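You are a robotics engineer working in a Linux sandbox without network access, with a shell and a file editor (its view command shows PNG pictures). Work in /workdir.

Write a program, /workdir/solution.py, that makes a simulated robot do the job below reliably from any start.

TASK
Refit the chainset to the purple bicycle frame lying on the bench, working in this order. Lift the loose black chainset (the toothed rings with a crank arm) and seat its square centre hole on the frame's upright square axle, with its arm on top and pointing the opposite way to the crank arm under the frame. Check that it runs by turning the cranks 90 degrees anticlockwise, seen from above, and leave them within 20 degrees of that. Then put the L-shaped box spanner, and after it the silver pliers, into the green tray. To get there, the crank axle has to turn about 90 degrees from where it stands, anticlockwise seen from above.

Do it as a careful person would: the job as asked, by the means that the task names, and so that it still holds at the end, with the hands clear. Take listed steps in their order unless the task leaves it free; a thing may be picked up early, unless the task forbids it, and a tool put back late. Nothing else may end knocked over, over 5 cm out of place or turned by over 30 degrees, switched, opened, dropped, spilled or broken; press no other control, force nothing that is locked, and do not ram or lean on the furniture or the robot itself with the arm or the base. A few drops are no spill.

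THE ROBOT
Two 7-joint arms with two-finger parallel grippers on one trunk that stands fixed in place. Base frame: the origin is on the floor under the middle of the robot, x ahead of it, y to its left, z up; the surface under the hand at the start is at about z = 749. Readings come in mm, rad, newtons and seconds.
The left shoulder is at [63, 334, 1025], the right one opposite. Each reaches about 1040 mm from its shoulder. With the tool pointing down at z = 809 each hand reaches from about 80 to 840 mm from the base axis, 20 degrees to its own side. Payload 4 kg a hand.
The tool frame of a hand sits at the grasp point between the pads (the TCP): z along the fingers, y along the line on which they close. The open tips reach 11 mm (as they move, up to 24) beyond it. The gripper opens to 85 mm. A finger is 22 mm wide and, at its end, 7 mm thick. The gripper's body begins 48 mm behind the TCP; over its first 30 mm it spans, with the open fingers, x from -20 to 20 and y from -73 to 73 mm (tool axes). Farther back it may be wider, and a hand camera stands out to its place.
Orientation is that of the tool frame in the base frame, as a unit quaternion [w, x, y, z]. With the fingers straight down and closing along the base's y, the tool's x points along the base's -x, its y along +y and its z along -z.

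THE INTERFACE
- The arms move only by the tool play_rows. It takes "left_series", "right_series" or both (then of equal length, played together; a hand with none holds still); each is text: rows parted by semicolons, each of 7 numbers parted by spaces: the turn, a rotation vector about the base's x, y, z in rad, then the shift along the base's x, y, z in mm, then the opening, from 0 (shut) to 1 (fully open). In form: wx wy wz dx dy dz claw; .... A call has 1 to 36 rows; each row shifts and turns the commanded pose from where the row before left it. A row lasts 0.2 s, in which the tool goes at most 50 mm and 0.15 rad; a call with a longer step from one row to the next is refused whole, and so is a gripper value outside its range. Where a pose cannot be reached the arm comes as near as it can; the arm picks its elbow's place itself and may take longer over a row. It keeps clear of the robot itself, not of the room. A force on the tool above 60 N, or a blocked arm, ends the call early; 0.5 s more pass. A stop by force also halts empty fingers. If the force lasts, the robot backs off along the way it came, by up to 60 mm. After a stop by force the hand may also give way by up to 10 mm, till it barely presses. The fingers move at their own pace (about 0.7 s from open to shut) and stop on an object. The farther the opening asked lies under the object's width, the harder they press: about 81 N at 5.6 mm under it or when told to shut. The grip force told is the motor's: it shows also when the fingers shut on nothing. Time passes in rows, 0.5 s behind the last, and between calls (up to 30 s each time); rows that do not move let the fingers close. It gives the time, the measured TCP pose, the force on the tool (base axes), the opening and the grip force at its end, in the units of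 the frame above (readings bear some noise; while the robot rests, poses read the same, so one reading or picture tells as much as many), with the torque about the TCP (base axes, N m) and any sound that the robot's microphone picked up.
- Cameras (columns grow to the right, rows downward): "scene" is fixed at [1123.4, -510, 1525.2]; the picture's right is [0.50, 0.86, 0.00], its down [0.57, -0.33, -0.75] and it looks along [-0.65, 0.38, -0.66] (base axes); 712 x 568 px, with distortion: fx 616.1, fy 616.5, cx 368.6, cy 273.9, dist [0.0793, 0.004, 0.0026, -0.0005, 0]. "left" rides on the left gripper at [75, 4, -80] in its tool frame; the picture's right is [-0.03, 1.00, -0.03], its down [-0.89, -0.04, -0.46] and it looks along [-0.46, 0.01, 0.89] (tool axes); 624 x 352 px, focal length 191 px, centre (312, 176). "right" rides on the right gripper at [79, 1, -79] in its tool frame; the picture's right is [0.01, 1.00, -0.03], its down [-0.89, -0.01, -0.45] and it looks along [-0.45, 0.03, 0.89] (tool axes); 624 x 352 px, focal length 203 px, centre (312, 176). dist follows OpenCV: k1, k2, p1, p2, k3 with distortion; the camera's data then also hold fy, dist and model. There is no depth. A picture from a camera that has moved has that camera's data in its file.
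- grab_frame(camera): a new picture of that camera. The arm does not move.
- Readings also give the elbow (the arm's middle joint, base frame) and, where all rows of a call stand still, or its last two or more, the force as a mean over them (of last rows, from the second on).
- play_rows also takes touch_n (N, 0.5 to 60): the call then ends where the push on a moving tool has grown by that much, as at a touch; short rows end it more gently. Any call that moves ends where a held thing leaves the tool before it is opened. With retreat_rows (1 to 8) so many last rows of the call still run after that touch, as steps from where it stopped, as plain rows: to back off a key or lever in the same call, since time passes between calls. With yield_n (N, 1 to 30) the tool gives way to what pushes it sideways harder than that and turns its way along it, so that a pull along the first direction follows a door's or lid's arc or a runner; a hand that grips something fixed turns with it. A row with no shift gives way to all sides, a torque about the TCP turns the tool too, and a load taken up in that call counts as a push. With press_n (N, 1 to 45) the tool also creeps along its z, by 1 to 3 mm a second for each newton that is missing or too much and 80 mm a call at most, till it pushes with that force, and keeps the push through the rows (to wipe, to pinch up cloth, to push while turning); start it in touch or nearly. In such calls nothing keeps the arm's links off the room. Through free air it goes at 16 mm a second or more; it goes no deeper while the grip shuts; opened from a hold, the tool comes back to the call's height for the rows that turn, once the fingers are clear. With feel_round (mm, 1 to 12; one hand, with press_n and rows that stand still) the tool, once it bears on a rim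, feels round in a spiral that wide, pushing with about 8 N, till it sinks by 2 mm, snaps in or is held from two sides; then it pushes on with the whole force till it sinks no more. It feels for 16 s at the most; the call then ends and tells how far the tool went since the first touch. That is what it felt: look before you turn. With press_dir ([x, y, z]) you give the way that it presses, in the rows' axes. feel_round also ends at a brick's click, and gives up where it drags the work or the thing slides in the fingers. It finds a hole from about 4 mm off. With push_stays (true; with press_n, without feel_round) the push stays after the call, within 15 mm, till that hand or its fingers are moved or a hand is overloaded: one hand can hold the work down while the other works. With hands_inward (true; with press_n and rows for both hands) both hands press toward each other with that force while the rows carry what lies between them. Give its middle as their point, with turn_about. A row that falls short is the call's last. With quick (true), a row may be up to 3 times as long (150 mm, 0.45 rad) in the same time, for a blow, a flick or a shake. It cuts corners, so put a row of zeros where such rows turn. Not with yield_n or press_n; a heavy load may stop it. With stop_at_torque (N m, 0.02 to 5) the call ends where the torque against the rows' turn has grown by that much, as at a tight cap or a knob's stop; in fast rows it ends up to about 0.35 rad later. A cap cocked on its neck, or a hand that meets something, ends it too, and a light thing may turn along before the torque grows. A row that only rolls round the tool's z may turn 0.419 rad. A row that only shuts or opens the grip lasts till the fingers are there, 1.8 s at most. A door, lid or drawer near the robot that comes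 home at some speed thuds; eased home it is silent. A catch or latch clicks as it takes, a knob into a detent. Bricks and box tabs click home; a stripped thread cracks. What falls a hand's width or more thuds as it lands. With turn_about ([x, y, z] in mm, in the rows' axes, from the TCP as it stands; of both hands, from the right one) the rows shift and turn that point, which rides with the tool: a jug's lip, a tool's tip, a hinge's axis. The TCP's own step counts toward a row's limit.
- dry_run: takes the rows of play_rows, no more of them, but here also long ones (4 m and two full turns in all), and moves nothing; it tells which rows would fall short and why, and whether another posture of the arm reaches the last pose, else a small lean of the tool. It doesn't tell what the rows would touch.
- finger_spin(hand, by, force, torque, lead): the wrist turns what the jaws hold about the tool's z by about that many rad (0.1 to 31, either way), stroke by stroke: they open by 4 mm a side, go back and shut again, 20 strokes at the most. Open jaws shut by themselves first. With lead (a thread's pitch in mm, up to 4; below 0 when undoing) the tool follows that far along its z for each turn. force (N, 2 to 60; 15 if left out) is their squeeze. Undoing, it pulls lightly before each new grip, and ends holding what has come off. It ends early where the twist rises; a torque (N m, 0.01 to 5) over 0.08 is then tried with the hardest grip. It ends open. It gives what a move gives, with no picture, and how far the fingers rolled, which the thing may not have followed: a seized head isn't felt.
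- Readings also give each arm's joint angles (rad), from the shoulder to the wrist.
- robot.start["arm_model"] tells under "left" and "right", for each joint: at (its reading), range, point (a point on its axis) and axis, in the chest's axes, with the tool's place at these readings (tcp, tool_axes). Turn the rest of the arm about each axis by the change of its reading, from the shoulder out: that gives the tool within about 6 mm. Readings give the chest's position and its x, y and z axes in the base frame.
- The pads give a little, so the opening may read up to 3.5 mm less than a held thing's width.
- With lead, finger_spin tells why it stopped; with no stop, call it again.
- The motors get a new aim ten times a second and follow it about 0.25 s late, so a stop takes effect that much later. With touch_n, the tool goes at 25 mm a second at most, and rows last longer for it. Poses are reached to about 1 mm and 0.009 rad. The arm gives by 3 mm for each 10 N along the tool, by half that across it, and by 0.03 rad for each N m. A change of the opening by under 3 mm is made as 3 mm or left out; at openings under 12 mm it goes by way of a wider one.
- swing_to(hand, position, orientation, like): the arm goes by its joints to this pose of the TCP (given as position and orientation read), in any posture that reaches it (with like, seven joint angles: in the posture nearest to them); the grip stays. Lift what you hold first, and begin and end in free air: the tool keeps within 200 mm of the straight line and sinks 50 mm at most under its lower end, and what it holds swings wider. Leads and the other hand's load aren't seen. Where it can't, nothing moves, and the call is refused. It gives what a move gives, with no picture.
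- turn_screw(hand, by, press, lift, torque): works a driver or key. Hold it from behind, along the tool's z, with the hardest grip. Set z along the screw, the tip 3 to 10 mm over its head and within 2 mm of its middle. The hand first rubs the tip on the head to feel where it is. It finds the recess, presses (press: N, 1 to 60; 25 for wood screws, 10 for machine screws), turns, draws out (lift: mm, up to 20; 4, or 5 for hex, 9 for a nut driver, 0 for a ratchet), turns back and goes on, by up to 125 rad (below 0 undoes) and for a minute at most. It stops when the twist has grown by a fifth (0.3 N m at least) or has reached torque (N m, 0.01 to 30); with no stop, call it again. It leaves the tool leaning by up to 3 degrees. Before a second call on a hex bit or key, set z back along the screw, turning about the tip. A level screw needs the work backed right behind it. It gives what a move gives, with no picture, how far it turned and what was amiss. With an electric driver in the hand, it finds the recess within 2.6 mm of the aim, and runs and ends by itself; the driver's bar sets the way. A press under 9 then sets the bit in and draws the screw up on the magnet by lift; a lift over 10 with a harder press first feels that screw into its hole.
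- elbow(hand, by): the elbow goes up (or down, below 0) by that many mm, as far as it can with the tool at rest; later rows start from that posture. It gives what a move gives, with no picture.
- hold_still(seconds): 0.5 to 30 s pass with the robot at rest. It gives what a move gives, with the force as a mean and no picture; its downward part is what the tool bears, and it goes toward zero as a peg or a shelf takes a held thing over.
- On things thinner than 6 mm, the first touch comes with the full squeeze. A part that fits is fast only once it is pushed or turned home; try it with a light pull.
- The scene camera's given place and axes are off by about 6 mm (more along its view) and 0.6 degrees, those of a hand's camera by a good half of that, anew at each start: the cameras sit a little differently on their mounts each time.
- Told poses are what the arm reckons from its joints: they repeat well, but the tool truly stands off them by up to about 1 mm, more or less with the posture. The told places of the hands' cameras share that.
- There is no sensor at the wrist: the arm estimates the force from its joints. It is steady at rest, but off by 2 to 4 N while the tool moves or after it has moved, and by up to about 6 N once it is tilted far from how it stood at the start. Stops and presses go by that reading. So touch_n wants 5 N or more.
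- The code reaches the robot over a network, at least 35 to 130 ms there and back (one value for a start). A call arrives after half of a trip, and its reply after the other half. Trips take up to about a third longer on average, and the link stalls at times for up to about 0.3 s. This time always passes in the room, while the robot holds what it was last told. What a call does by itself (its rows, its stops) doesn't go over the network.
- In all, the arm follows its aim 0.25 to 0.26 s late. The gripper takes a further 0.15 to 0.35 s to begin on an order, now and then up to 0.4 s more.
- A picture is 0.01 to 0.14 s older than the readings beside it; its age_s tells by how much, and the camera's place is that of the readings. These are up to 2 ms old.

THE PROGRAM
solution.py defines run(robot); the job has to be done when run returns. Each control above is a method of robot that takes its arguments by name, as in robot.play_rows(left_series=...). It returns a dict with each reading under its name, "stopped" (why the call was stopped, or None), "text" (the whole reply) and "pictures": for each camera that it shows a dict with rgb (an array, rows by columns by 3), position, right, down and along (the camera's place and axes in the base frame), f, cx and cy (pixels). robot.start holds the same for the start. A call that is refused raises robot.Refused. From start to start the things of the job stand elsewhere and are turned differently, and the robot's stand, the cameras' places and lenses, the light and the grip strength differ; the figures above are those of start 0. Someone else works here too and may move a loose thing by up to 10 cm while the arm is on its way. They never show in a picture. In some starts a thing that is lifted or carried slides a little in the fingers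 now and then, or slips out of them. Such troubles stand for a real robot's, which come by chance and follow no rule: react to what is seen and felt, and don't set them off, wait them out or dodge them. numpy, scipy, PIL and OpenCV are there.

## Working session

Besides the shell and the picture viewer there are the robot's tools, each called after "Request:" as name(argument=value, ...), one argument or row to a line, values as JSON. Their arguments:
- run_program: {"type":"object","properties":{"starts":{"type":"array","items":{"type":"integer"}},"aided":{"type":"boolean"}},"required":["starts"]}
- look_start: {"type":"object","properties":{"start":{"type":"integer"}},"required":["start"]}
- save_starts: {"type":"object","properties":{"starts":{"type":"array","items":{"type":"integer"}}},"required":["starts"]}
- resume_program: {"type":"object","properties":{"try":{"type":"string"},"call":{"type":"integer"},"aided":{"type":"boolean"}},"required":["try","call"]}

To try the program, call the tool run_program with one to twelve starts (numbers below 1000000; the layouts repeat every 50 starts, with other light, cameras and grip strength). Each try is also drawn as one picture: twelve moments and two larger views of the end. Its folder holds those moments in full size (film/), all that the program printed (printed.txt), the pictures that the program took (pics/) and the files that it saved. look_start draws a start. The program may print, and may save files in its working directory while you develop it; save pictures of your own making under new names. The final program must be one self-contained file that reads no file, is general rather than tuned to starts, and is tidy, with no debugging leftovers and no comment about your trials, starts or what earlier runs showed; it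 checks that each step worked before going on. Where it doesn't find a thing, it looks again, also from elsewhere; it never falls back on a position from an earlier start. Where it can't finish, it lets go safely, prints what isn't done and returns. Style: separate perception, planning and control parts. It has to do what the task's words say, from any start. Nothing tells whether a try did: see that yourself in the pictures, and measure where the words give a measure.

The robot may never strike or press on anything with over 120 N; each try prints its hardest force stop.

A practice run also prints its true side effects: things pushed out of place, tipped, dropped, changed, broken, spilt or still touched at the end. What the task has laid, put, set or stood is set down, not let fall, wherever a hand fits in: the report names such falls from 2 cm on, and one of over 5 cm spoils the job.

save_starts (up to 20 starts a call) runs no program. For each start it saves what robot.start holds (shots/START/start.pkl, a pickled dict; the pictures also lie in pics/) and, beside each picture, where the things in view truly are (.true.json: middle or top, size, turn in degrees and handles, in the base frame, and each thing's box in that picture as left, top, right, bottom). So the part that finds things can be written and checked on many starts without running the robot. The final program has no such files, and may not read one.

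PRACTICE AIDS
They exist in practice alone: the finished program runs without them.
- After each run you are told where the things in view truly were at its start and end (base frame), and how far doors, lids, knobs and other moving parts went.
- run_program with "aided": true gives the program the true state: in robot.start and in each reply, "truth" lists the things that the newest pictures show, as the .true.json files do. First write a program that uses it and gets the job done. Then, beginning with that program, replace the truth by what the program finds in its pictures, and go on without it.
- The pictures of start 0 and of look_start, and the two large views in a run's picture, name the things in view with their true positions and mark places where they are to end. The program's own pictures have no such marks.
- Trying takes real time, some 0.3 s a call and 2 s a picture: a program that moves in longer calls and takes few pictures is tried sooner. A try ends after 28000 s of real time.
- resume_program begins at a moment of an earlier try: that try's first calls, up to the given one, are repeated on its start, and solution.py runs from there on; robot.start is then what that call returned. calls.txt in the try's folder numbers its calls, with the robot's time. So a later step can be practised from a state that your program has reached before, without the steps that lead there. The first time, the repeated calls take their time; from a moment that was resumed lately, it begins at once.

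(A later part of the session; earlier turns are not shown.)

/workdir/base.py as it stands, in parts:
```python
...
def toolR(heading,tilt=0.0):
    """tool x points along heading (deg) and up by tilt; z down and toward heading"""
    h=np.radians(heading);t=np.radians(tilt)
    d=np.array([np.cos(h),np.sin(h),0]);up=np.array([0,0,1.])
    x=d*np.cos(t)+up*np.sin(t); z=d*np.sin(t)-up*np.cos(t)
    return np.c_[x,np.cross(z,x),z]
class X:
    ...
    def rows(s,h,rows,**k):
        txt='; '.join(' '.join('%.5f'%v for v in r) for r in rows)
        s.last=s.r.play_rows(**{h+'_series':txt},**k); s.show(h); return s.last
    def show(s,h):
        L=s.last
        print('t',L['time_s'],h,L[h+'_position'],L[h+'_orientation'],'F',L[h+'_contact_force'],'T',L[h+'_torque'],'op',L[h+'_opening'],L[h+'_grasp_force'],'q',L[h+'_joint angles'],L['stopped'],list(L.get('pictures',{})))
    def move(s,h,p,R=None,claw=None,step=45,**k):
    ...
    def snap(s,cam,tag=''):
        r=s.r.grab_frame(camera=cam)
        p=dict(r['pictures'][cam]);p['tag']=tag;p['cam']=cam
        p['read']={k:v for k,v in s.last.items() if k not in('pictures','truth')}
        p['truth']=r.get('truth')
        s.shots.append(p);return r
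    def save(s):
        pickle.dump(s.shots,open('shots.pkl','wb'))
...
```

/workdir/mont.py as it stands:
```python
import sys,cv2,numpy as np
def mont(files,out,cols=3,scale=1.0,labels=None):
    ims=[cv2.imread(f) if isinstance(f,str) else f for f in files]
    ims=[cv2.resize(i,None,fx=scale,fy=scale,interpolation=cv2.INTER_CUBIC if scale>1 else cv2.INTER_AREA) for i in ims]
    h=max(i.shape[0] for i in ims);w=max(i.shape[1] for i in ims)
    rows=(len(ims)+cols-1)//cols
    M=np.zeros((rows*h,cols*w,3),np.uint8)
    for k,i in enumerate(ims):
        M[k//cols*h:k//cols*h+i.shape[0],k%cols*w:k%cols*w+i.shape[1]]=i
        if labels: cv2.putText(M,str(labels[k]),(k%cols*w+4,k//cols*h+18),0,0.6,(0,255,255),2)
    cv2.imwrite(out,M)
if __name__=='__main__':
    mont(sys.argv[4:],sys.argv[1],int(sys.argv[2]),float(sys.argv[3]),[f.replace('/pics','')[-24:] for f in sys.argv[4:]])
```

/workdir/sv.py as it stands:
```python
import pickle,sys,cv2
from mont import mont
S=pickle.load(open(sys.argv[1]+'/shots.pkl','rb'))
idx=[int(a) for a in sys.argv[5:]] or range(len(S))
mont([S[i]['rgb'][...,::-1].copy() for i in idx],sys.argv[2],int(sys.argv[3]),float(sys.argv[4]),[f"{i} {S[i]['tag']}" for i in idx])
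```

View /workdir/v/a.png

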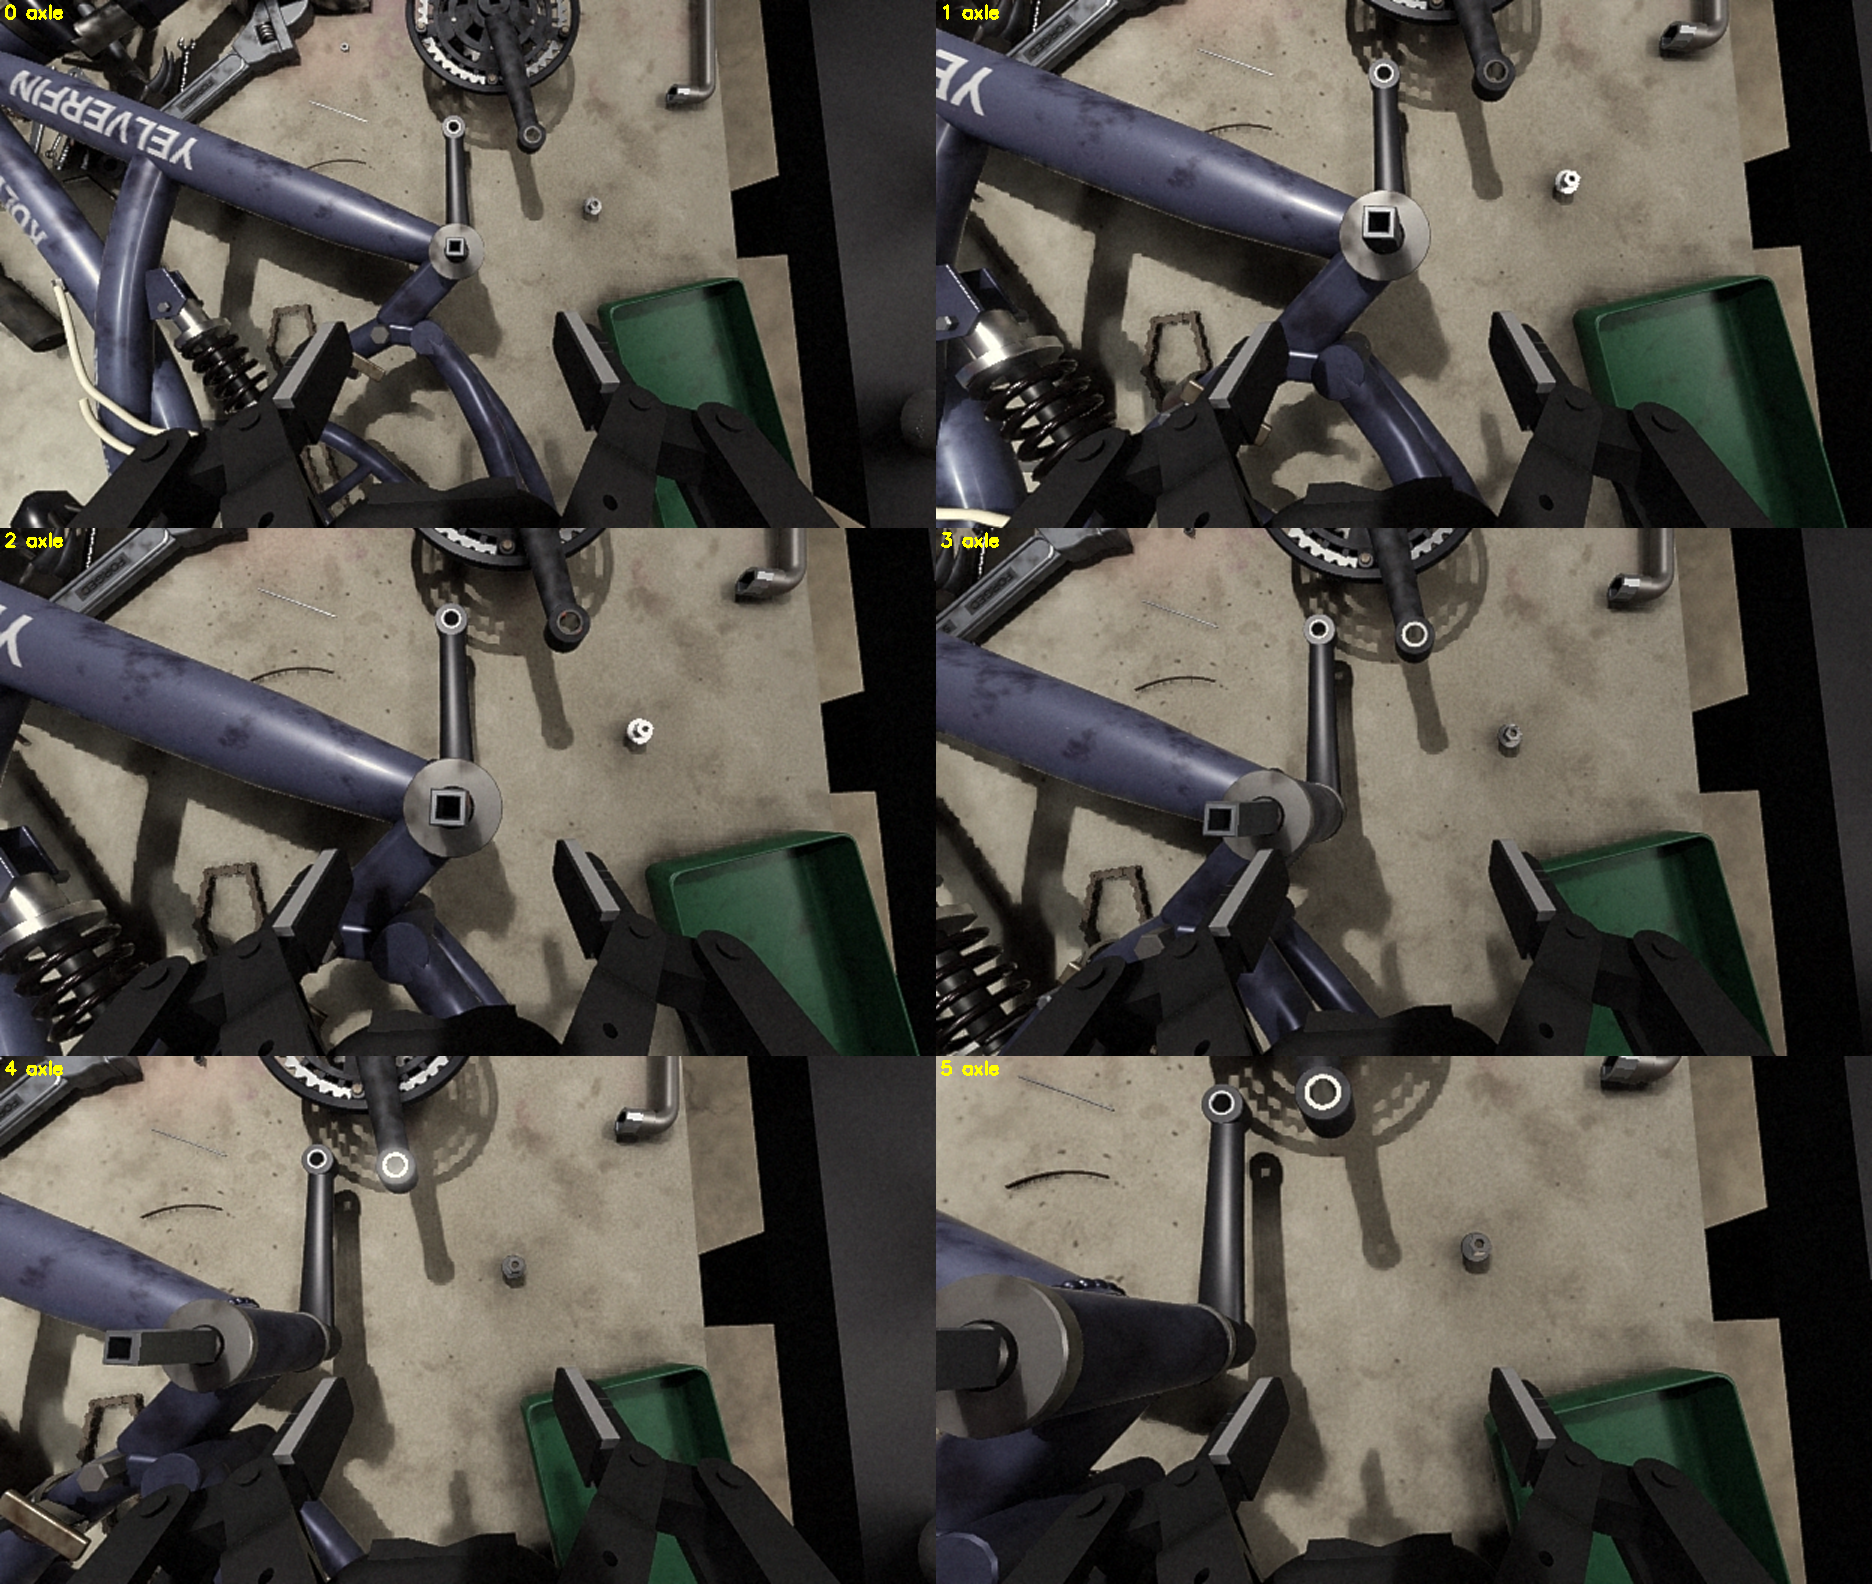

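View /workdir/v/b.png

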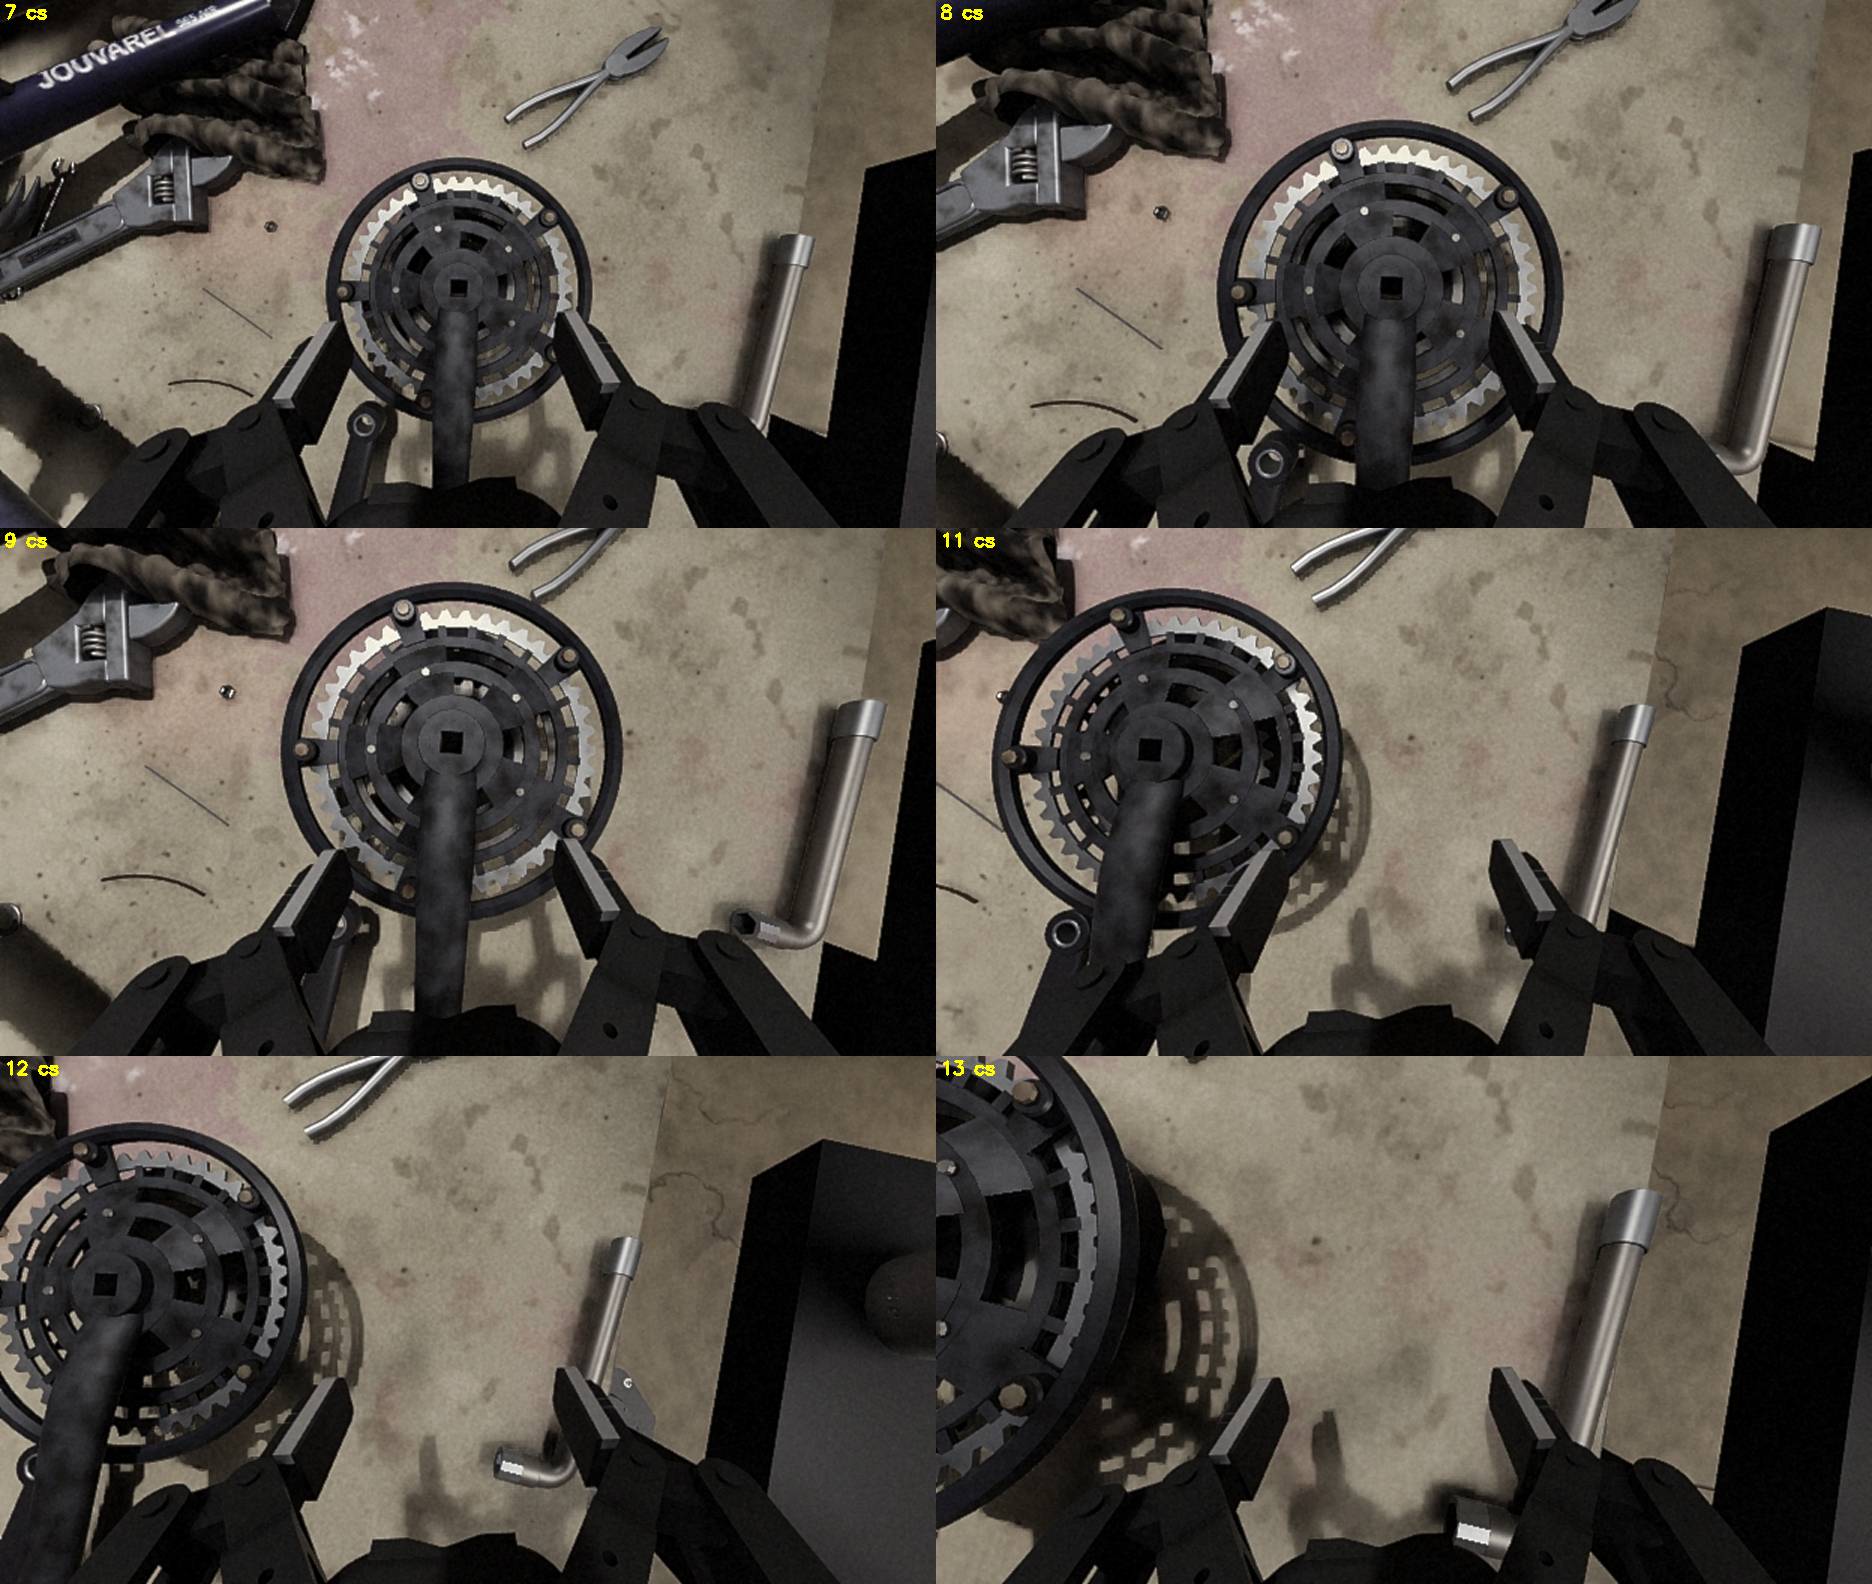

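```bash
cd /workdir && cat > geo.py <<'E'
import pickle,numpy as np,cv2
def ray(p,u,v):
    d=p['along']+p['right']*(u-p['cx'])/p['f']+p['down']*(v-p['cy'])/p['f'];return d/np.linalg.norm(d)
def proj(p,X):
    d=np.asarray(X,float)-p['position'];z=d@p['along']
    return np.stack([p['cx']+p['f']*(d@p['right'])/z,p['cy']+p['f']*(d@p['down'])/z],-1)
def tri(obs):
    A=np.zeros((3,3));b=np.zeros(3)
    for p,u,v in obs:
        d=ray(p,u,v);M=np.eye(3)-np.outer(d,d);A+=M;b+=M@p['position']
    X=np.linalg.solve(A,b)
    return X,[np.round(proj(p,X)-[u,v],1) for p,u,v in obs]
def ortho(p,c,half,res,yaw=0):
    g=np.arange(-half,half+1e-6,res);a,b=np.meshgrid(g,g)
    ex=np.array([np.cos(yaw),np.sin(yaw),0]);ey=np.array([np.sin(yaw),-np.cos(yaw),0])
    uv=proj(p,np.array(c)+a[...,None]*ex+b[...,None]*ey).astype(np.float32)
    return cv2.remap(p['rgb'],uv[...,0],uv[...,1],cv2.INTER_CUBIC)
E
python3 - <<'E'
from geo import *
from mont import mont
S=pickle.load(open('runs/003_start0/shots.pkl','rb'))
def o(i,k,x,y): return (S[i],(x-(k%2)*936+.5)/1.5-.5,(y-(k//2)*528+.5)/1.5-.5)
ax,e=tri([o(0,0,455,246),o(1,1,1378,221),o(2,2,447,806),o(3,3,1219,818),o(4,4,119,1347)]);print('axle top',ax,e)
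print('cup',tri([o(0,0,457,251),o(1,1,1385,235),o(2,2,453,807),o(3,3,1268,815),o(4,4,208,1345)]))
print('low eye',tri([o(0,0,453,126),o(1,1,1384,72),o(2,2,451,618),o(3,3,1319,628),o(4,4,317,1158),o(5,5,1221,1103)]))
print('cs eye',tri([o(0,0,533,134),o(1,1,1495,71),o(2,2,569,622),o(3,3,1415,634),o(4,4,395,1164),o(5,5,1322,1092)]))
hub,e=tri([o(7,0,458,288),o(8,1,1391,288),o(9,2,451,742),o(11,3,1150,749),o(12,4,105,1285)]);print('hub',hub,e)
print('bolt1',tri([o(7,0,420,181),o(8,1,1341,148),o(9,2,402,608),o(11,3,1118,615),o(12,4,81,1152),o(13,5,1025,1092)]))
print('bolt2',tri([o(7,0,550,216),o(8,1,1509,195),o(9,2,569,655),o(11,3,1283,662),o(12,4,246,1196)]))
print('bolt3',tri([o(7,0,344,291),o(8,1,1238,293),o(9,2,302,749),o(11,3,1014,757)]))
print('riv1',tri([o(7,0,438,229),o(8,1,1364,211),o(9,2,426,672),o(11,3,1143,679),o(12,4,108,1213)]))
print('riv2',tri([o(7,0,508,249),o(8,1,1455,237),o(9,2,516,698),o(11,3,1233,705),o(12,4,198,1239),o(13,5,949,1167)]))
ims=[ortho(S[i],ax,35,.2)[...,::-1].copy() for i in (0,1,2,3,4)]+[np.clip(ortho(S[i],hub,35,.2,np.radians(105))[...,::-1]*2.5,0,255).astype(np.uint8) for i in (7,8,9,11,12)]
mont(ims,'v/a.png',5)
for i in (0,1,2,8,9): print(S[i]['position'],S[i]['read']['left_position'],S[i]['age_s'])
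E
```

```text
axle top [692.29390993  86.91774232 935.22419551] [array([-0.2, -0.5]), array([0.3, 0.1]), array([-0.2,  0.3]), array([0.1, 0.3]), array([0.1, 0.3])]
cup (array([691.81543719,  87.15683559, 899.03981398]), [array([ 0. , -0.2]), array([0.3, 0.3]), array([-0.1, -0.1]), array([-0.7,  0.3]), array([ 0.5, -0.2])])
low eye (array([692.21691865, -76.26712235, 791.61511068]), [array([ 0.4, -0.2]), array([-0.1,  0.2]), array([-0.2, -0.2]), array([-0.3,  0.1]), array([-0.1,  0.2]), array([ 0.3, -0.1])])
cs eye (array([610.35164036, -35.6381016 , 843.58205476]), [array([-0.4, -0. ]), array([ 0.6, -0.1]), array([ 0.1, -0.3]), array([-0.4, -0.3]), array([0.1, 0.6]), array([0.3, 0.2])])
hub [ 638.75442635 -202.4953148   825.675813  ] [array([ 0. , -0.3]), array([-0.1, -0.3]), array([0.2, 0.3]), array([-0.2,  0.7]), array([-0.1, -0.3])]
bolt1 (array([ 694.4010418 , -288.97077564,  787.54280801]), [array([-1.1, -3.8]), array([ 0.3, -0.7]), array([1.2, 6.7]), array([22.7,  5.8]), array([32.8,  3.3]), array([-93.4, -23.4])])
bolt2 (array([ 582.81093797, -269.93150437,  818.02940704]), [array([-0.4, -0. ]), array([0.1, 0.2]), array([0.3, 0.2]), array([ 0.4, -0.2]), array([-0.4, -0.1])])
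bolt3 (array([ 723.25308674, -181.25660891,  816.3791723 ]), [array([-0.8, -0.1]), array([ 1. , -0.8]), array([0.7, 0.6]), array([-1.2,  0.4])])
riv1 (array([ 664.18375379, -243.12914871,  813.72853119]), [array([-0.2, -0.4]), array([0.4, 0. ]), array([-0. ,  0.3]), array([0.2, 0.1]), array([-0.5,  0.1])])
riv2 (array([ 607.97710089, -239.62325932,  813.52011171]), [array([-0.1, -0.4]), array([0.2, 0.1]), array([-0.2,  0.1]), array([ 0.5, -0.1]), array([-0.3, -0.1]), array([-0.5,  0.9])])
[ 685.9  110.3 1130.7] [690.7, 134.7, 1024.4] 0.018
[ 684.2  108.1 1042.3] [689.1, 133.2, 935.6] 0.041
[ 686.1   87.1 1031.9] [690.8, 111.8, 925.1] 0.043
[ 635.1 -208.1  982.8] [632.8, -183.6, 875.7] 0.041
[ 623.1 -170.4  983. ] [621.5, -144.9, 876.0] 0.032
```

View /workdir/v/a.png

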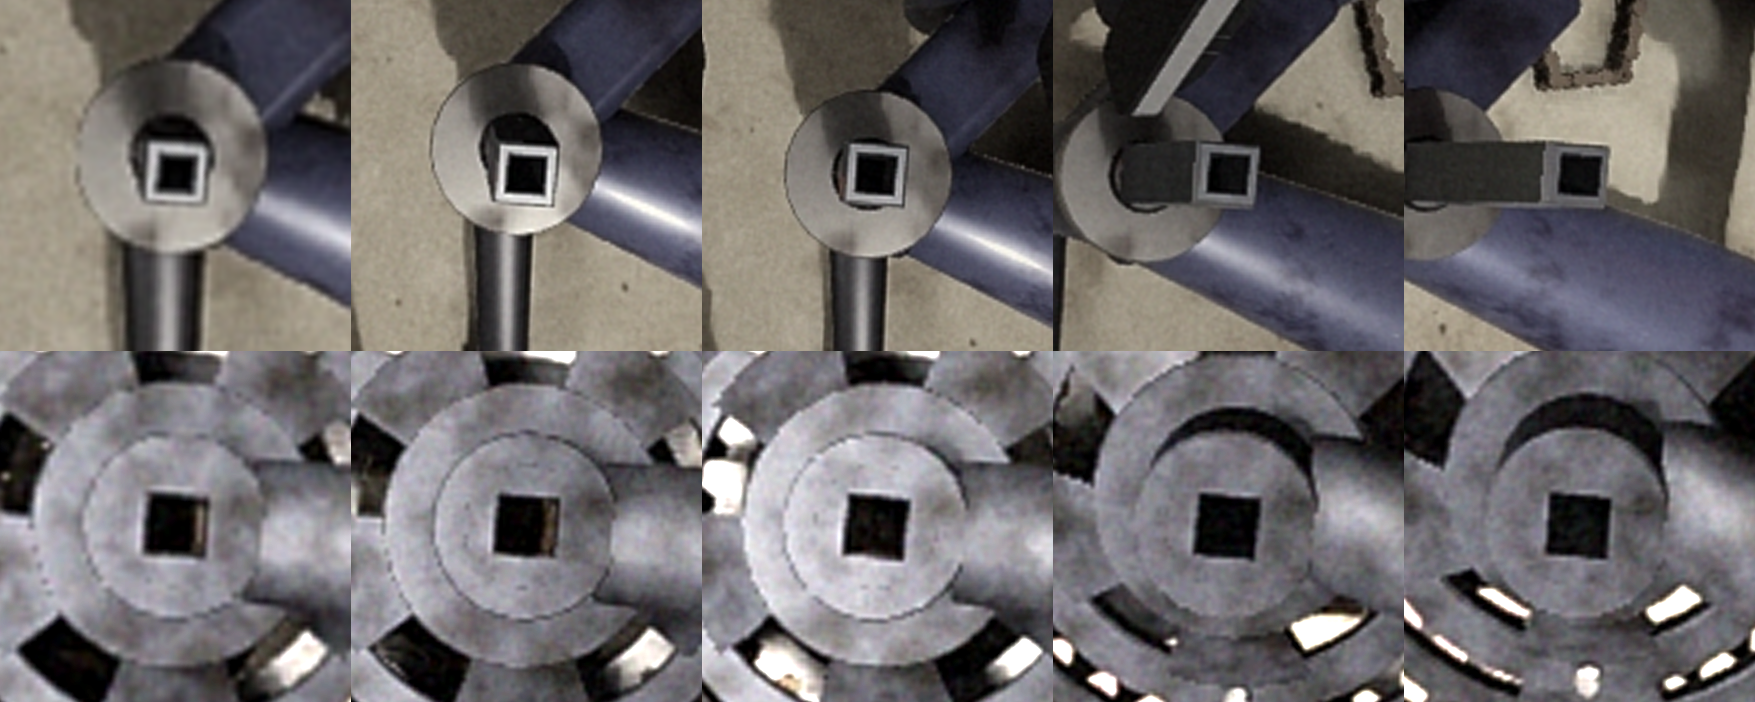

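```bash
cd /workdir && cat > e2.py <<'E'
def run(robot):
    x=X(robot)
    hub=np.array([636.3,-205.6,830.]);a=np.radians(99.6);d=np.array([np.cos(a),np.sin(a),0]);n=np.array([-d[1],d[0],0])
    def still(h,k=2): return x.rows(h,[[0]*6+[x.claw[h]]]*k)
    # right hand as a side camera
    x.move('right',[400,-400,950],toolR(230,60))
    x.move('right',[470,-400,800],toolR(230,-60)) if False else None
    for lean,s in ((0,52),(10,52)):
        R=Rot.from_rotvec(-d*np.radians(lean)).as_matrix()@toolR(99.6+180,30)
        g=hub+d*s
        x.move('left',g-R[:,2]*14+[0,0,80],R,claw=0.55)
        for i in range(3): still('left',1)
        x.snap('left','above')
        x.move('left',g-R[:,2]*14+[0,0,15],R)
        r=x.move('left',g-R[:,2]*14+[0,0,-20],R,step=2,touch_n=6);print(r['text'][:300])
        still('left');x.snap('left','touch')
        x.rows('left',[[0,0,0,0,0,5,.55]]);still('left')
        x.claw['left']=0;still('left',1);still('left');x.snap('left','shut')
        x.rows('left',[[0,0,0,0,0,10,0]]*4);still('left',4);x.snap('left','lift');x.snap('scene','lift')
        x.last=robot.hold_still(seconds=5);x.show('left');x.snap('left','held')
        if lean==0:
            for k in range(4):
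                x.rows('left',[[0,0,0,0.3,0,0,0]]+[[0]*7]*2)
            for k in range(4):
                x.rows('left',[[0,0,0,-0.3,0,0,0]]+[[0]*7]*2)
        x.rows('left',[[0,0,0,0,0,-10,0]]*3)
        r=x.rows('left',[[0,0,0,0,0,-2,0]]*10,touch_n=10);still('left')
        x.claw['left']=.55;still('left',1);still('left')
        x.rows('left',[[0,0,0,0,0,20,.55]]*4)
    x.save()
E
cat base.py e2.py > solution.py
```

```text
(no output)
```

Request:
run_program(
  starts=[0],
  aided=true,
)

```text
start 0: the program ran to its end; ended at 75 s after 61 calls; force stops 0; side effects: none; picture: runs/004_start0/film.png
truly, at the start (base frame, mm): crank axle middle [690.0, 44.0, 816.0], turned to 0.0 degrees (shut 0.0, open 360.0); box spanner middle [355.0, -220.0, 762.0], turned -94.0 degrees; tool tray middle [400.0, 300.0, 769.0], turned 100.0 degrees; pliers middle [551.0, -436.0, 754.0], turned 141.0 degrees; chainset middle [628.0, -167.0, 823.0], turned -75.0 degrees; crank bolt middle [512.0, 17.0, 761.0], turned -86.0 degrees; duct tape middle [646.0, -235.0, 773.0], turned -75.0 degrees
truly, at the end (base frame, mm): crank axle middle [693.0, 44.0, 816.0], turned to 4.4 degrees (shut 0.0, open 360.0); box spanner middle [355.0, -220.0, 762.0], turned -94.0 degrees; tool tray middle [400.0, 300.0, 769.0], turned 100.0 degrees; pliers middle [551.0, -436.0, 754.0], turned 141.0 degrees; chainset middle [632.0, -116.0, 795.0], turned -61.0 degrees; duct tape middle [645.0, -236.0, 773.0], turned -74.0 degrees; pliers handle middle [549.0, -444.0, 754.0], turned to -0.0 degrees (shut -6.0, open 32.0); lock nut middle [838.0, -223.0, 752.0], turned -128.0 degrees; broken spoke middle [849.0, -132.0, 750.0], turned -112.0 degrees;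 wire offcut middle [856.0, -55.0, 751.0], turned -107.0 degrees; spanner jaw middle [902.0, -265.0, 760.0], slid to 9.7 (shut 0.0, open 43.0); spare pedal middle [368.0, -665.0, 760.0], turned -1.0 degrees; worm screw middle [937.0, -236.0, 761.0], turned to 582.0 degrees (shut 0.0, open 2580.0); oily rag middle [918.0, -348.0, 759.0], its own corners [[802.0, -278.0, 750.0], [853.0, -393.0, 751.0], [1030.0, -400.0, 750.0], [965.0, -271.0, 755.0]], 47% lying open; adjustable spanner middle [1024.0, -175.0, 758.0], turned -90.0 degrees; bicycle frame middle [949.0, 84.0, 861.0], turned -90.0 degrees
truly, parts that move: crank axle turns from 0 (shut) to 360 (open) degrees: 0 at the start, 0 to 4.4 on the way, 4.4 at the end; pliers handle turns from -6 (shut) to 32 (open) degrees: -0 at the start, -0 to -0 on the way, -0 at the end; spare pedal platform turns from 0 (shut) to 360 (open) degrees: 0 at the start, 0 to 0 on the way, 0 at the end; spanner jaw slides from 0 (shut) to 43 (open) mm: 9.7 at the start, 9.7 to 9.7 on the way, 9.7 at the end; worm screw turns from 0 (shut) to 2580 (open) degrees: 582 at the start, 582 to 582 on the way, 582 at the end
-0.02] op 47.2 0.1 q [0.627, 0.906, 0.068, 1.241, -0.588, 0.586, 1.279] None []
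t 53.9 left [624.6, -147.6, 854.1] [0.102, 0.721, -0.638, 0.25] F [-0.9, 0.9, -0.2] T [-0.1, -0.15, -0.15] op 47.2 0.3 q [0.628, 0.899, 0.072, 1.239, -0.585, 0.593, 1.274] None []
t 54.9 left [624.6, -147.5, 854.3] [0.102, 0.721, -0.638, 0.25] F [-0.8, 1.0, -0.1] T [-0.11, -0.13, -0.16] op 47.2 0.1 q [0.628, 0.897, 0.072, 1.239, -0.585, 0.593, 1.274] None []
t 56.3 left [623.3, -147.8, 854.1] [0.1, 0.719, -0.64, 0.251] F [-2.0, 1.4, 0.4] T [0.05, -0.16, -0.3] op 30.4 81.1 q [0.63, 0.895, 0.072, 1.244, -0.583, 0.588, 1.278] None []
t 57.3 left [623.4, -147.8, 854.1] [0.1, 0.719, -0.64, 0.251] F [-2.3, 1.3, 0.3] T [0.03, -0.18, -0.28] op 30.4 80.5 q [0.63, 0.895, 0.072, 1.244, -0.583, 0.588, 1.278] None []
t 58.9 left [624.4, -148.1, 895.1] [0.101, 0.721, -0.638, 0.251] F [0.9, 1.1, -0.3] T [-0.14, 0.12, -0.11] op 0.0 47.6 q [0.644, 0.846, 0.101, 1.203, -0.552, 0.675, 1.215] stopped in row 4 (left hand): the held thing left the tool; the commanded pose is now the measured one []
t 60.3 left [624.4, -148.1, 895.1] [0.102, 0.721, -0.638, 0.25] F [1.1, 1.0, -0.4] T [-0.13, 0.17, -0.13] op 0.0 64.9 q [0.642, 0.846, 0.101, 1.201, -0.552, 0.677, 1.215] None []
t 66.0 left [624.4, -148.1, 895.2] [0.102, 0.721, -0.638, 0.25] F [1.1, 1.0, -0.3] T [-0.15, 0.17, -0.12] op 0.0 64.3 q [0.642, 0.846, 0.101, 1.201, -0.552, 0.677, 1.215] None []
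t 67.3 left [624.7, -147.5, 865.4] [0.102, 0.722, -0.637, 0.251] F [-0.6, 1.4, -0.1] T [-0.16, -0.15, -0.1] op 0.0 64.8 q [0.627, 0.883, 0.07, 1.229, -0.564, 0.614, 1.25] None []
t 69.9 left [624.2, -147.7, 844.9] [0.102, 0.722, -0.637, 0.25] F [0.0, 1.2, 0.5] T [-0.04, 0.08, -0.06] op 0.0 64.9 q [0.616, 0.911, 0.049, 1.244, -0.571, 0.571, 1.272] None []
t 70.9 left [624.2, -147.7, 844.8] [0.102, 0.721, -0.638, 0.25] F [0.0, 1.2, 0.6] T [-0.03, 0.09, -0.07] op 0.0 65.3 q [0.616, 0.911, 0.047, 1.244, -0.571, 0.571, 1.272] None []
t 72.5 left [624.2, -147.7, 844.8] [0.102, 0.721, -0.638, 0.25] F [0.0, 1.3, 0.6] T [-0.04, 0.09, -0.07] op 47.2 0.0 q [0.616, 0.911, 0.047, 1.244, -0.571, 0.571, 1.272] None []
t 73.5 left [624.2, -147.7, 844.8] [0.102, 0.721, -0.638, 0.25] F [0.0, 1.3, 0.6] T [-0.04, 0.07, -0.07] op 47.2 0.0 q [0.616, 0.911, 0.047, 1.244, -0.571, 0.571, 1.272] None []
t 75.0 left [624.0, -148.1, 925.9] [0.102, 0.722, -0.637, 0.25] F [-0.9, 1.5, -0.2] T [-0.26, 0.03, -0.14] op 47.2 0.1 q [0.642, 0.813, 0.101, 1.164, -0.508, 0.74, 1.162] None []
```

```bash
cd /workdir && sed 's/ q \[[^]]*\]//' runs/004_start0/printed.txt | cut -c1-220 | head -60; python3 sv.py runs/004_start0 v/a.png 3 1 0 1 2 3 5 6 7 8 9
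```

```text
move to [ 400 -400  950]
t 2.4 right [399.5, -375.9, 973.7] [-0.4, -0.322, 0.838, -0.185] F [0.3, -0.1, 0.1] T [0.03, 0.09, 0.05] op 85.3 0.0 None []
move to [ 626.5 -147.4  922.1]
t 5.5 left [626.9, -147.7, 922.3] [0.167, 0.739, -0.622, 0.195] F [-0.2, 0.9, 1.2] T [-0.09, -0.13, -0.09] op 47.2 0.0 None []
t 6.3 left [626.1, -147.6, 922.7] [0.166, 0.738, -0.624, 0.197] F [0.5, 0.0, 0.4] T [-0.04, -0.05, -0.05] op 47.2 0.0 None []
t 7.1 left [626.1, -147.6, 922.7] [0.166, 0.738, -0.624, 0.197] F [0.8, 0.2, 0.4] T [-0.07, -0.02, -0.07] op 47.2 0.1 None []
t 8.0 left [626.1, -147.6, 922.7] [0.166, 0.738, -0.624, 0.197] F [0.5, 0.0, 0.5] T [-0.03, -0.06, -0.05] op 47.2 0.2 None []
move to [ 626.5 -147.4  857.1]
t 9.1 left [626.6, -147.0, 857.1] [0.167, 0.738, -0.623, 0.198] F [1.1, 0.1, -0.2] T [0.08, 0.17, -0.09] op 47.2 0.0 None []
move to [ 626.5 -147.4  822.1]
t 11.7 left [626.7, -146.8, 845.0] [0.166, 0.738, -0.624, 0.197] F [-0.1, 1.5, 1.0] T [-0.14, -0.01, 0.05] op 47.2 0.1 stopped in row 10 (left hand): the force on the tool changed by as much as was asked; the commanded p
time_s: 11.7
left_position: [626.7, -146.8, 845.0]
left_orientation: [0.166, 0.738, -0.624, 0.197]
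left_contact_force: [-0.1, 1.5, 1.0]
left_torque: [-0.14, -0.01, 0.05]
left_opening: 47.2
left_grasp_force: 0.1
left_joint angles: [0.576, 0.986, 0.086, 1.058, -0.635, 0.843, 1.232]
left_elbow: [358.1,
t 12.7 left [626.7, -146.9, 845.0] [0.166, 0.738, -0.624, 0.197] F [0.1, 1.3, 0.3] T [-0.14, 0.0, 0.04] op 47.2 0.0 None []
t 13.6 left [626.4, -146.9, 849.4] [0.167, 0.738, -0.624, 0.197] F [0.6, 2.1, -0.4] T [-0.17, 0.17, -0.2] op 47.2 0.0 None []
t 14.6 left [626.8, -147.2, 849.7] [0.166, 0.738, -0.624, 0.197] F [0.0, 0.8, -0.6] T [-0.05, 0.02, -0.16] op 47.2 0.1 None []
t 16.5 left [626.9, -146.8, 849.8] [0.166, 0.738, -0.624, 0.197] F [1.5, 1.9, -2.0] T [-0.26, 0.25, -0.1] op 30.9 80.8 None []
t 17.4 left [626.9, -146.7, 849.8] [0.165, 0.738, -0.624, 0.197] F [2.2, 1.5, -0.8] T [-0.27, 0.3, 0.01] op 30.9 80.3 None []
t 19.8 left [626.1, -147.7, 889.9] [0.168, 0.738, -0.624, 0.197] F [-0.1, -0.7, -8.7] T [0.49, -0.02, 0.02] op 30.9 80.3 None []
t 21.2 left [626.4, -147.9, 890.0] [0.168, 0.738, -0.624, 0.197] F [-0.9, 0.1, -9.2] T [0.31, -0.02, 0.1] op 30.9 81.1 None []
t 27.0 left [626.4, -147.9, 889.9] [0.168, 0.738, -0.624, 0.197] F [-0.8, 0.3, -9.2] T [0.29, 0.0, 0.08] op 30.9 81.1 None []
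t 28.3 left [626.4, -147.9, 890.0] [0.168, 0.738, -0.624, 0.197] F [-0.8, 0.3, -9.0] T [0.31, -0.01, 0.09] op 30.9 80.6 None []
t 29.4 left [626.4, -147.9, 889.9] [0.168, 0.738, -0.624, 0.197] F [-0.9, 0.2, -9.1] T [0.31, -0.01, 0.1] op 30.9 81.2 None []
t 30.6 left [627.9, -147.4, 889.4] [0.168, 0.738, -0.624, 0.197] F [0.0, 1.1, -8.6] T [0.26, 0.1, -0.06] op 30.9 80.7 None []
t 31.9 left [627.9, -147.4, 889.4] [0.168, 0.738, -0.624, 0.197] F [-0.1, 1.0, -8.8] T [0.26, 0.08, -0.04] op 30.9 80.3 None []
t 33.0 left [627.9, -147.4, 889.4] [0.168, 0.738, -0.624, 0.197] F [-0.1, 1.0, -8.8] T [0.27, 0.09, -0.05] op 30.9 80.8 None []
t 34.2 left [627.9, -147.4, 889.4] [0.168, 0.738, -0.624, 0.197] F [0.1, 1.1, -8.6] T [0.28, 0.1, -0.06] op 30.9 80.3 None []
t 35.4 left [626.8, -147.4, 890.5] [0.168, 0.738, -0.624, 0.197] F [-0.7, 1.5, -9.6] T [0.2, -0.09, -0.14] op 30.9 80.4 None []
t 36.6 left [626.8, -147.4, 890.4] [0.168, 0.738, -0.624, 0.197] F [-0.7, 1.6, -9.8] T [0.17, -0.11, -0.14] op 30.9 80.9 None []
t 37.8 left [626.9, -147.4, 859.8] [0.169, 0.737, -0.624, 0.197] F [-0.3, 0.8, -7.3] T [0.35, 0.03, 0.03] op 30.9 80.7 None []
t 40.0 left [626.9, -147.5, 852.8] [0.177, 0.735, -0.622, 0.205] F [0.4, 1.5, -5.9] T [-0.19, -0.15, -0.16] op 30.9 81.2 stopped in row 8 (left hand): the force on the tool changed by as much as was asked; the commanded 
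t 41.0 left [626.9, -147.6, 853.7] [0.173, 0.736, -0.623, 0.201] F [0.3, 2.0, -3.7] T [-0.03, -0.1, -0.04] op 30.9 80.2 None []
t 42.9 left [626.9, -146.6, 851.4] [0.167, 0.739, -0.622, 0.198] F [0.1, 0.5, 1.1] T [0.08, 0.02, -0.03] op 47.2 0.0 None []
t 43.9 left [626.8, -146.9, 851.4] [0.167, 0.739, -0.622, 0.198] F [0.0, 0.3, 1.0] T [0.09, 0.01, -0.01] op 47.2 0.1 None []
t 45.5 left [626.9, -146.7, 931.0] [0.167, 0.739, -0.622, 0.198] F [0.2, 1.0, 1.0] T [0.05, 0.0, 0.01] op 47.2 0.1 None []
move to [ 624.4 -147.8  921.9]
t 46.6 left [623.8, -147.7, 922.6] [0.103, 0.719, -0.64, 0.252] F [1.1, 0.2, -0.7] T [0.04, -0.04, -0.12] op 47.2 0.1 None []
t 47.4 left [623.8, -147.7, 922.2] [0.103, 0.719, -0.64, 0.251] F [1.3, 0.0, -0.7] T [0.06, -0.02, -0.12] op 47.2 0.1 None []
t 48.1 left [623.8, -147.7, 922.2] [0.103, 0.719, -0.64, 0.251] F [1.2, 0.2, -0.7] T [0.04, -0.03, -0.13] op 47.2 0.1 None []
t 48.9 left [623.8, -147.7, 922.3] [0.103, 0.719, -0.64, 0.252] F [1.4, 0.2, -0.6] T [0.04, -0.01, -0.14] op 47.2 0.0 None []
move to [ 624.4 -147.8  856.9]
t 50.0 left [624.9, -148.9, 857.9] [0.103, 0.721, -0.637, 0.252] F [-1.8, 2.0, -1.3] T [-0.28, -0.21, 0.02] op 47.2 0.0 None []
move to [ 624.4 -147.8  821.9]
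t 52.0 left [624.9, -147.3, 849.4] [0.102, 0.722, -0.638, 0.25] F [-0.6, 1.6, 0.3] T [-0.13, 0.03, -0.01] op 47.2 0.1 stopped in row 7 (left hand): the force on the tool changed by as much as was asked; the commanded pos
time_s: 52.0
left_position: [624.9, -147.3, 849.4]
left_orientation: [0.102, 0.722, -0.638, 0.25]
left_contact_force: [-0.6, 1.6, 0.3]
left_torque: [-0.13, 0.03, -0.01]
left_opening: 47.2
left_grasp_force: 0.1
left_joint angles: [0.627, 0.906, 0.068, 1.239, -0.588, 0.588, 1.279]
left_elbow: [331.9, 
```

View /workdir/v/a.png

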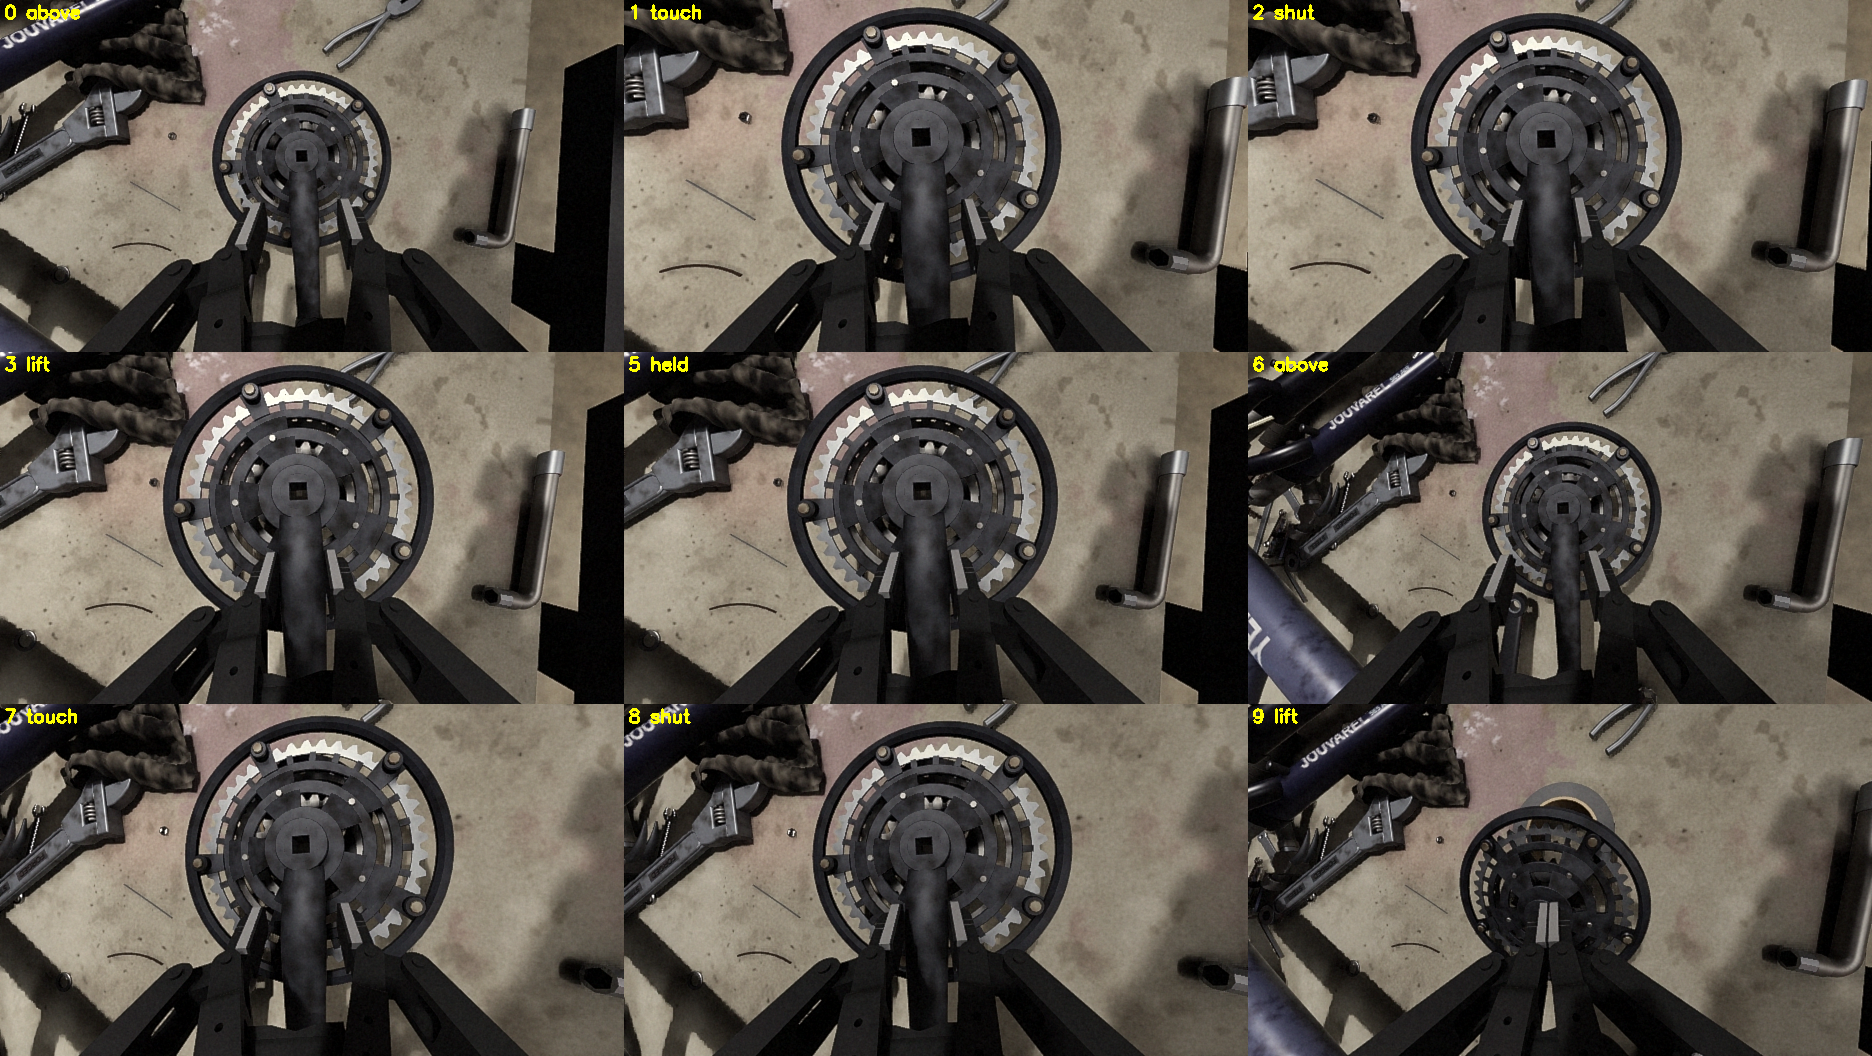

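```bash
cd /workdir && python3 - <<'E'
from geo import *
from mont import mont
S=pickle.load(open('runs/003_start0/shots.pkl','rb'))
hub=np.array([638.75,-202.5,825.7]);a=np.radians(99.7)
g=lambda im:(255*(im[...,::-1]/255.)**0.55).astype(np.uint8)
ims=[g(ortho(S[i],hub-[0,0,11],110,.25,a)) for i in (9,11)]
mont(ims,'v/a.png',2)
E
```

```text
(no output)
```

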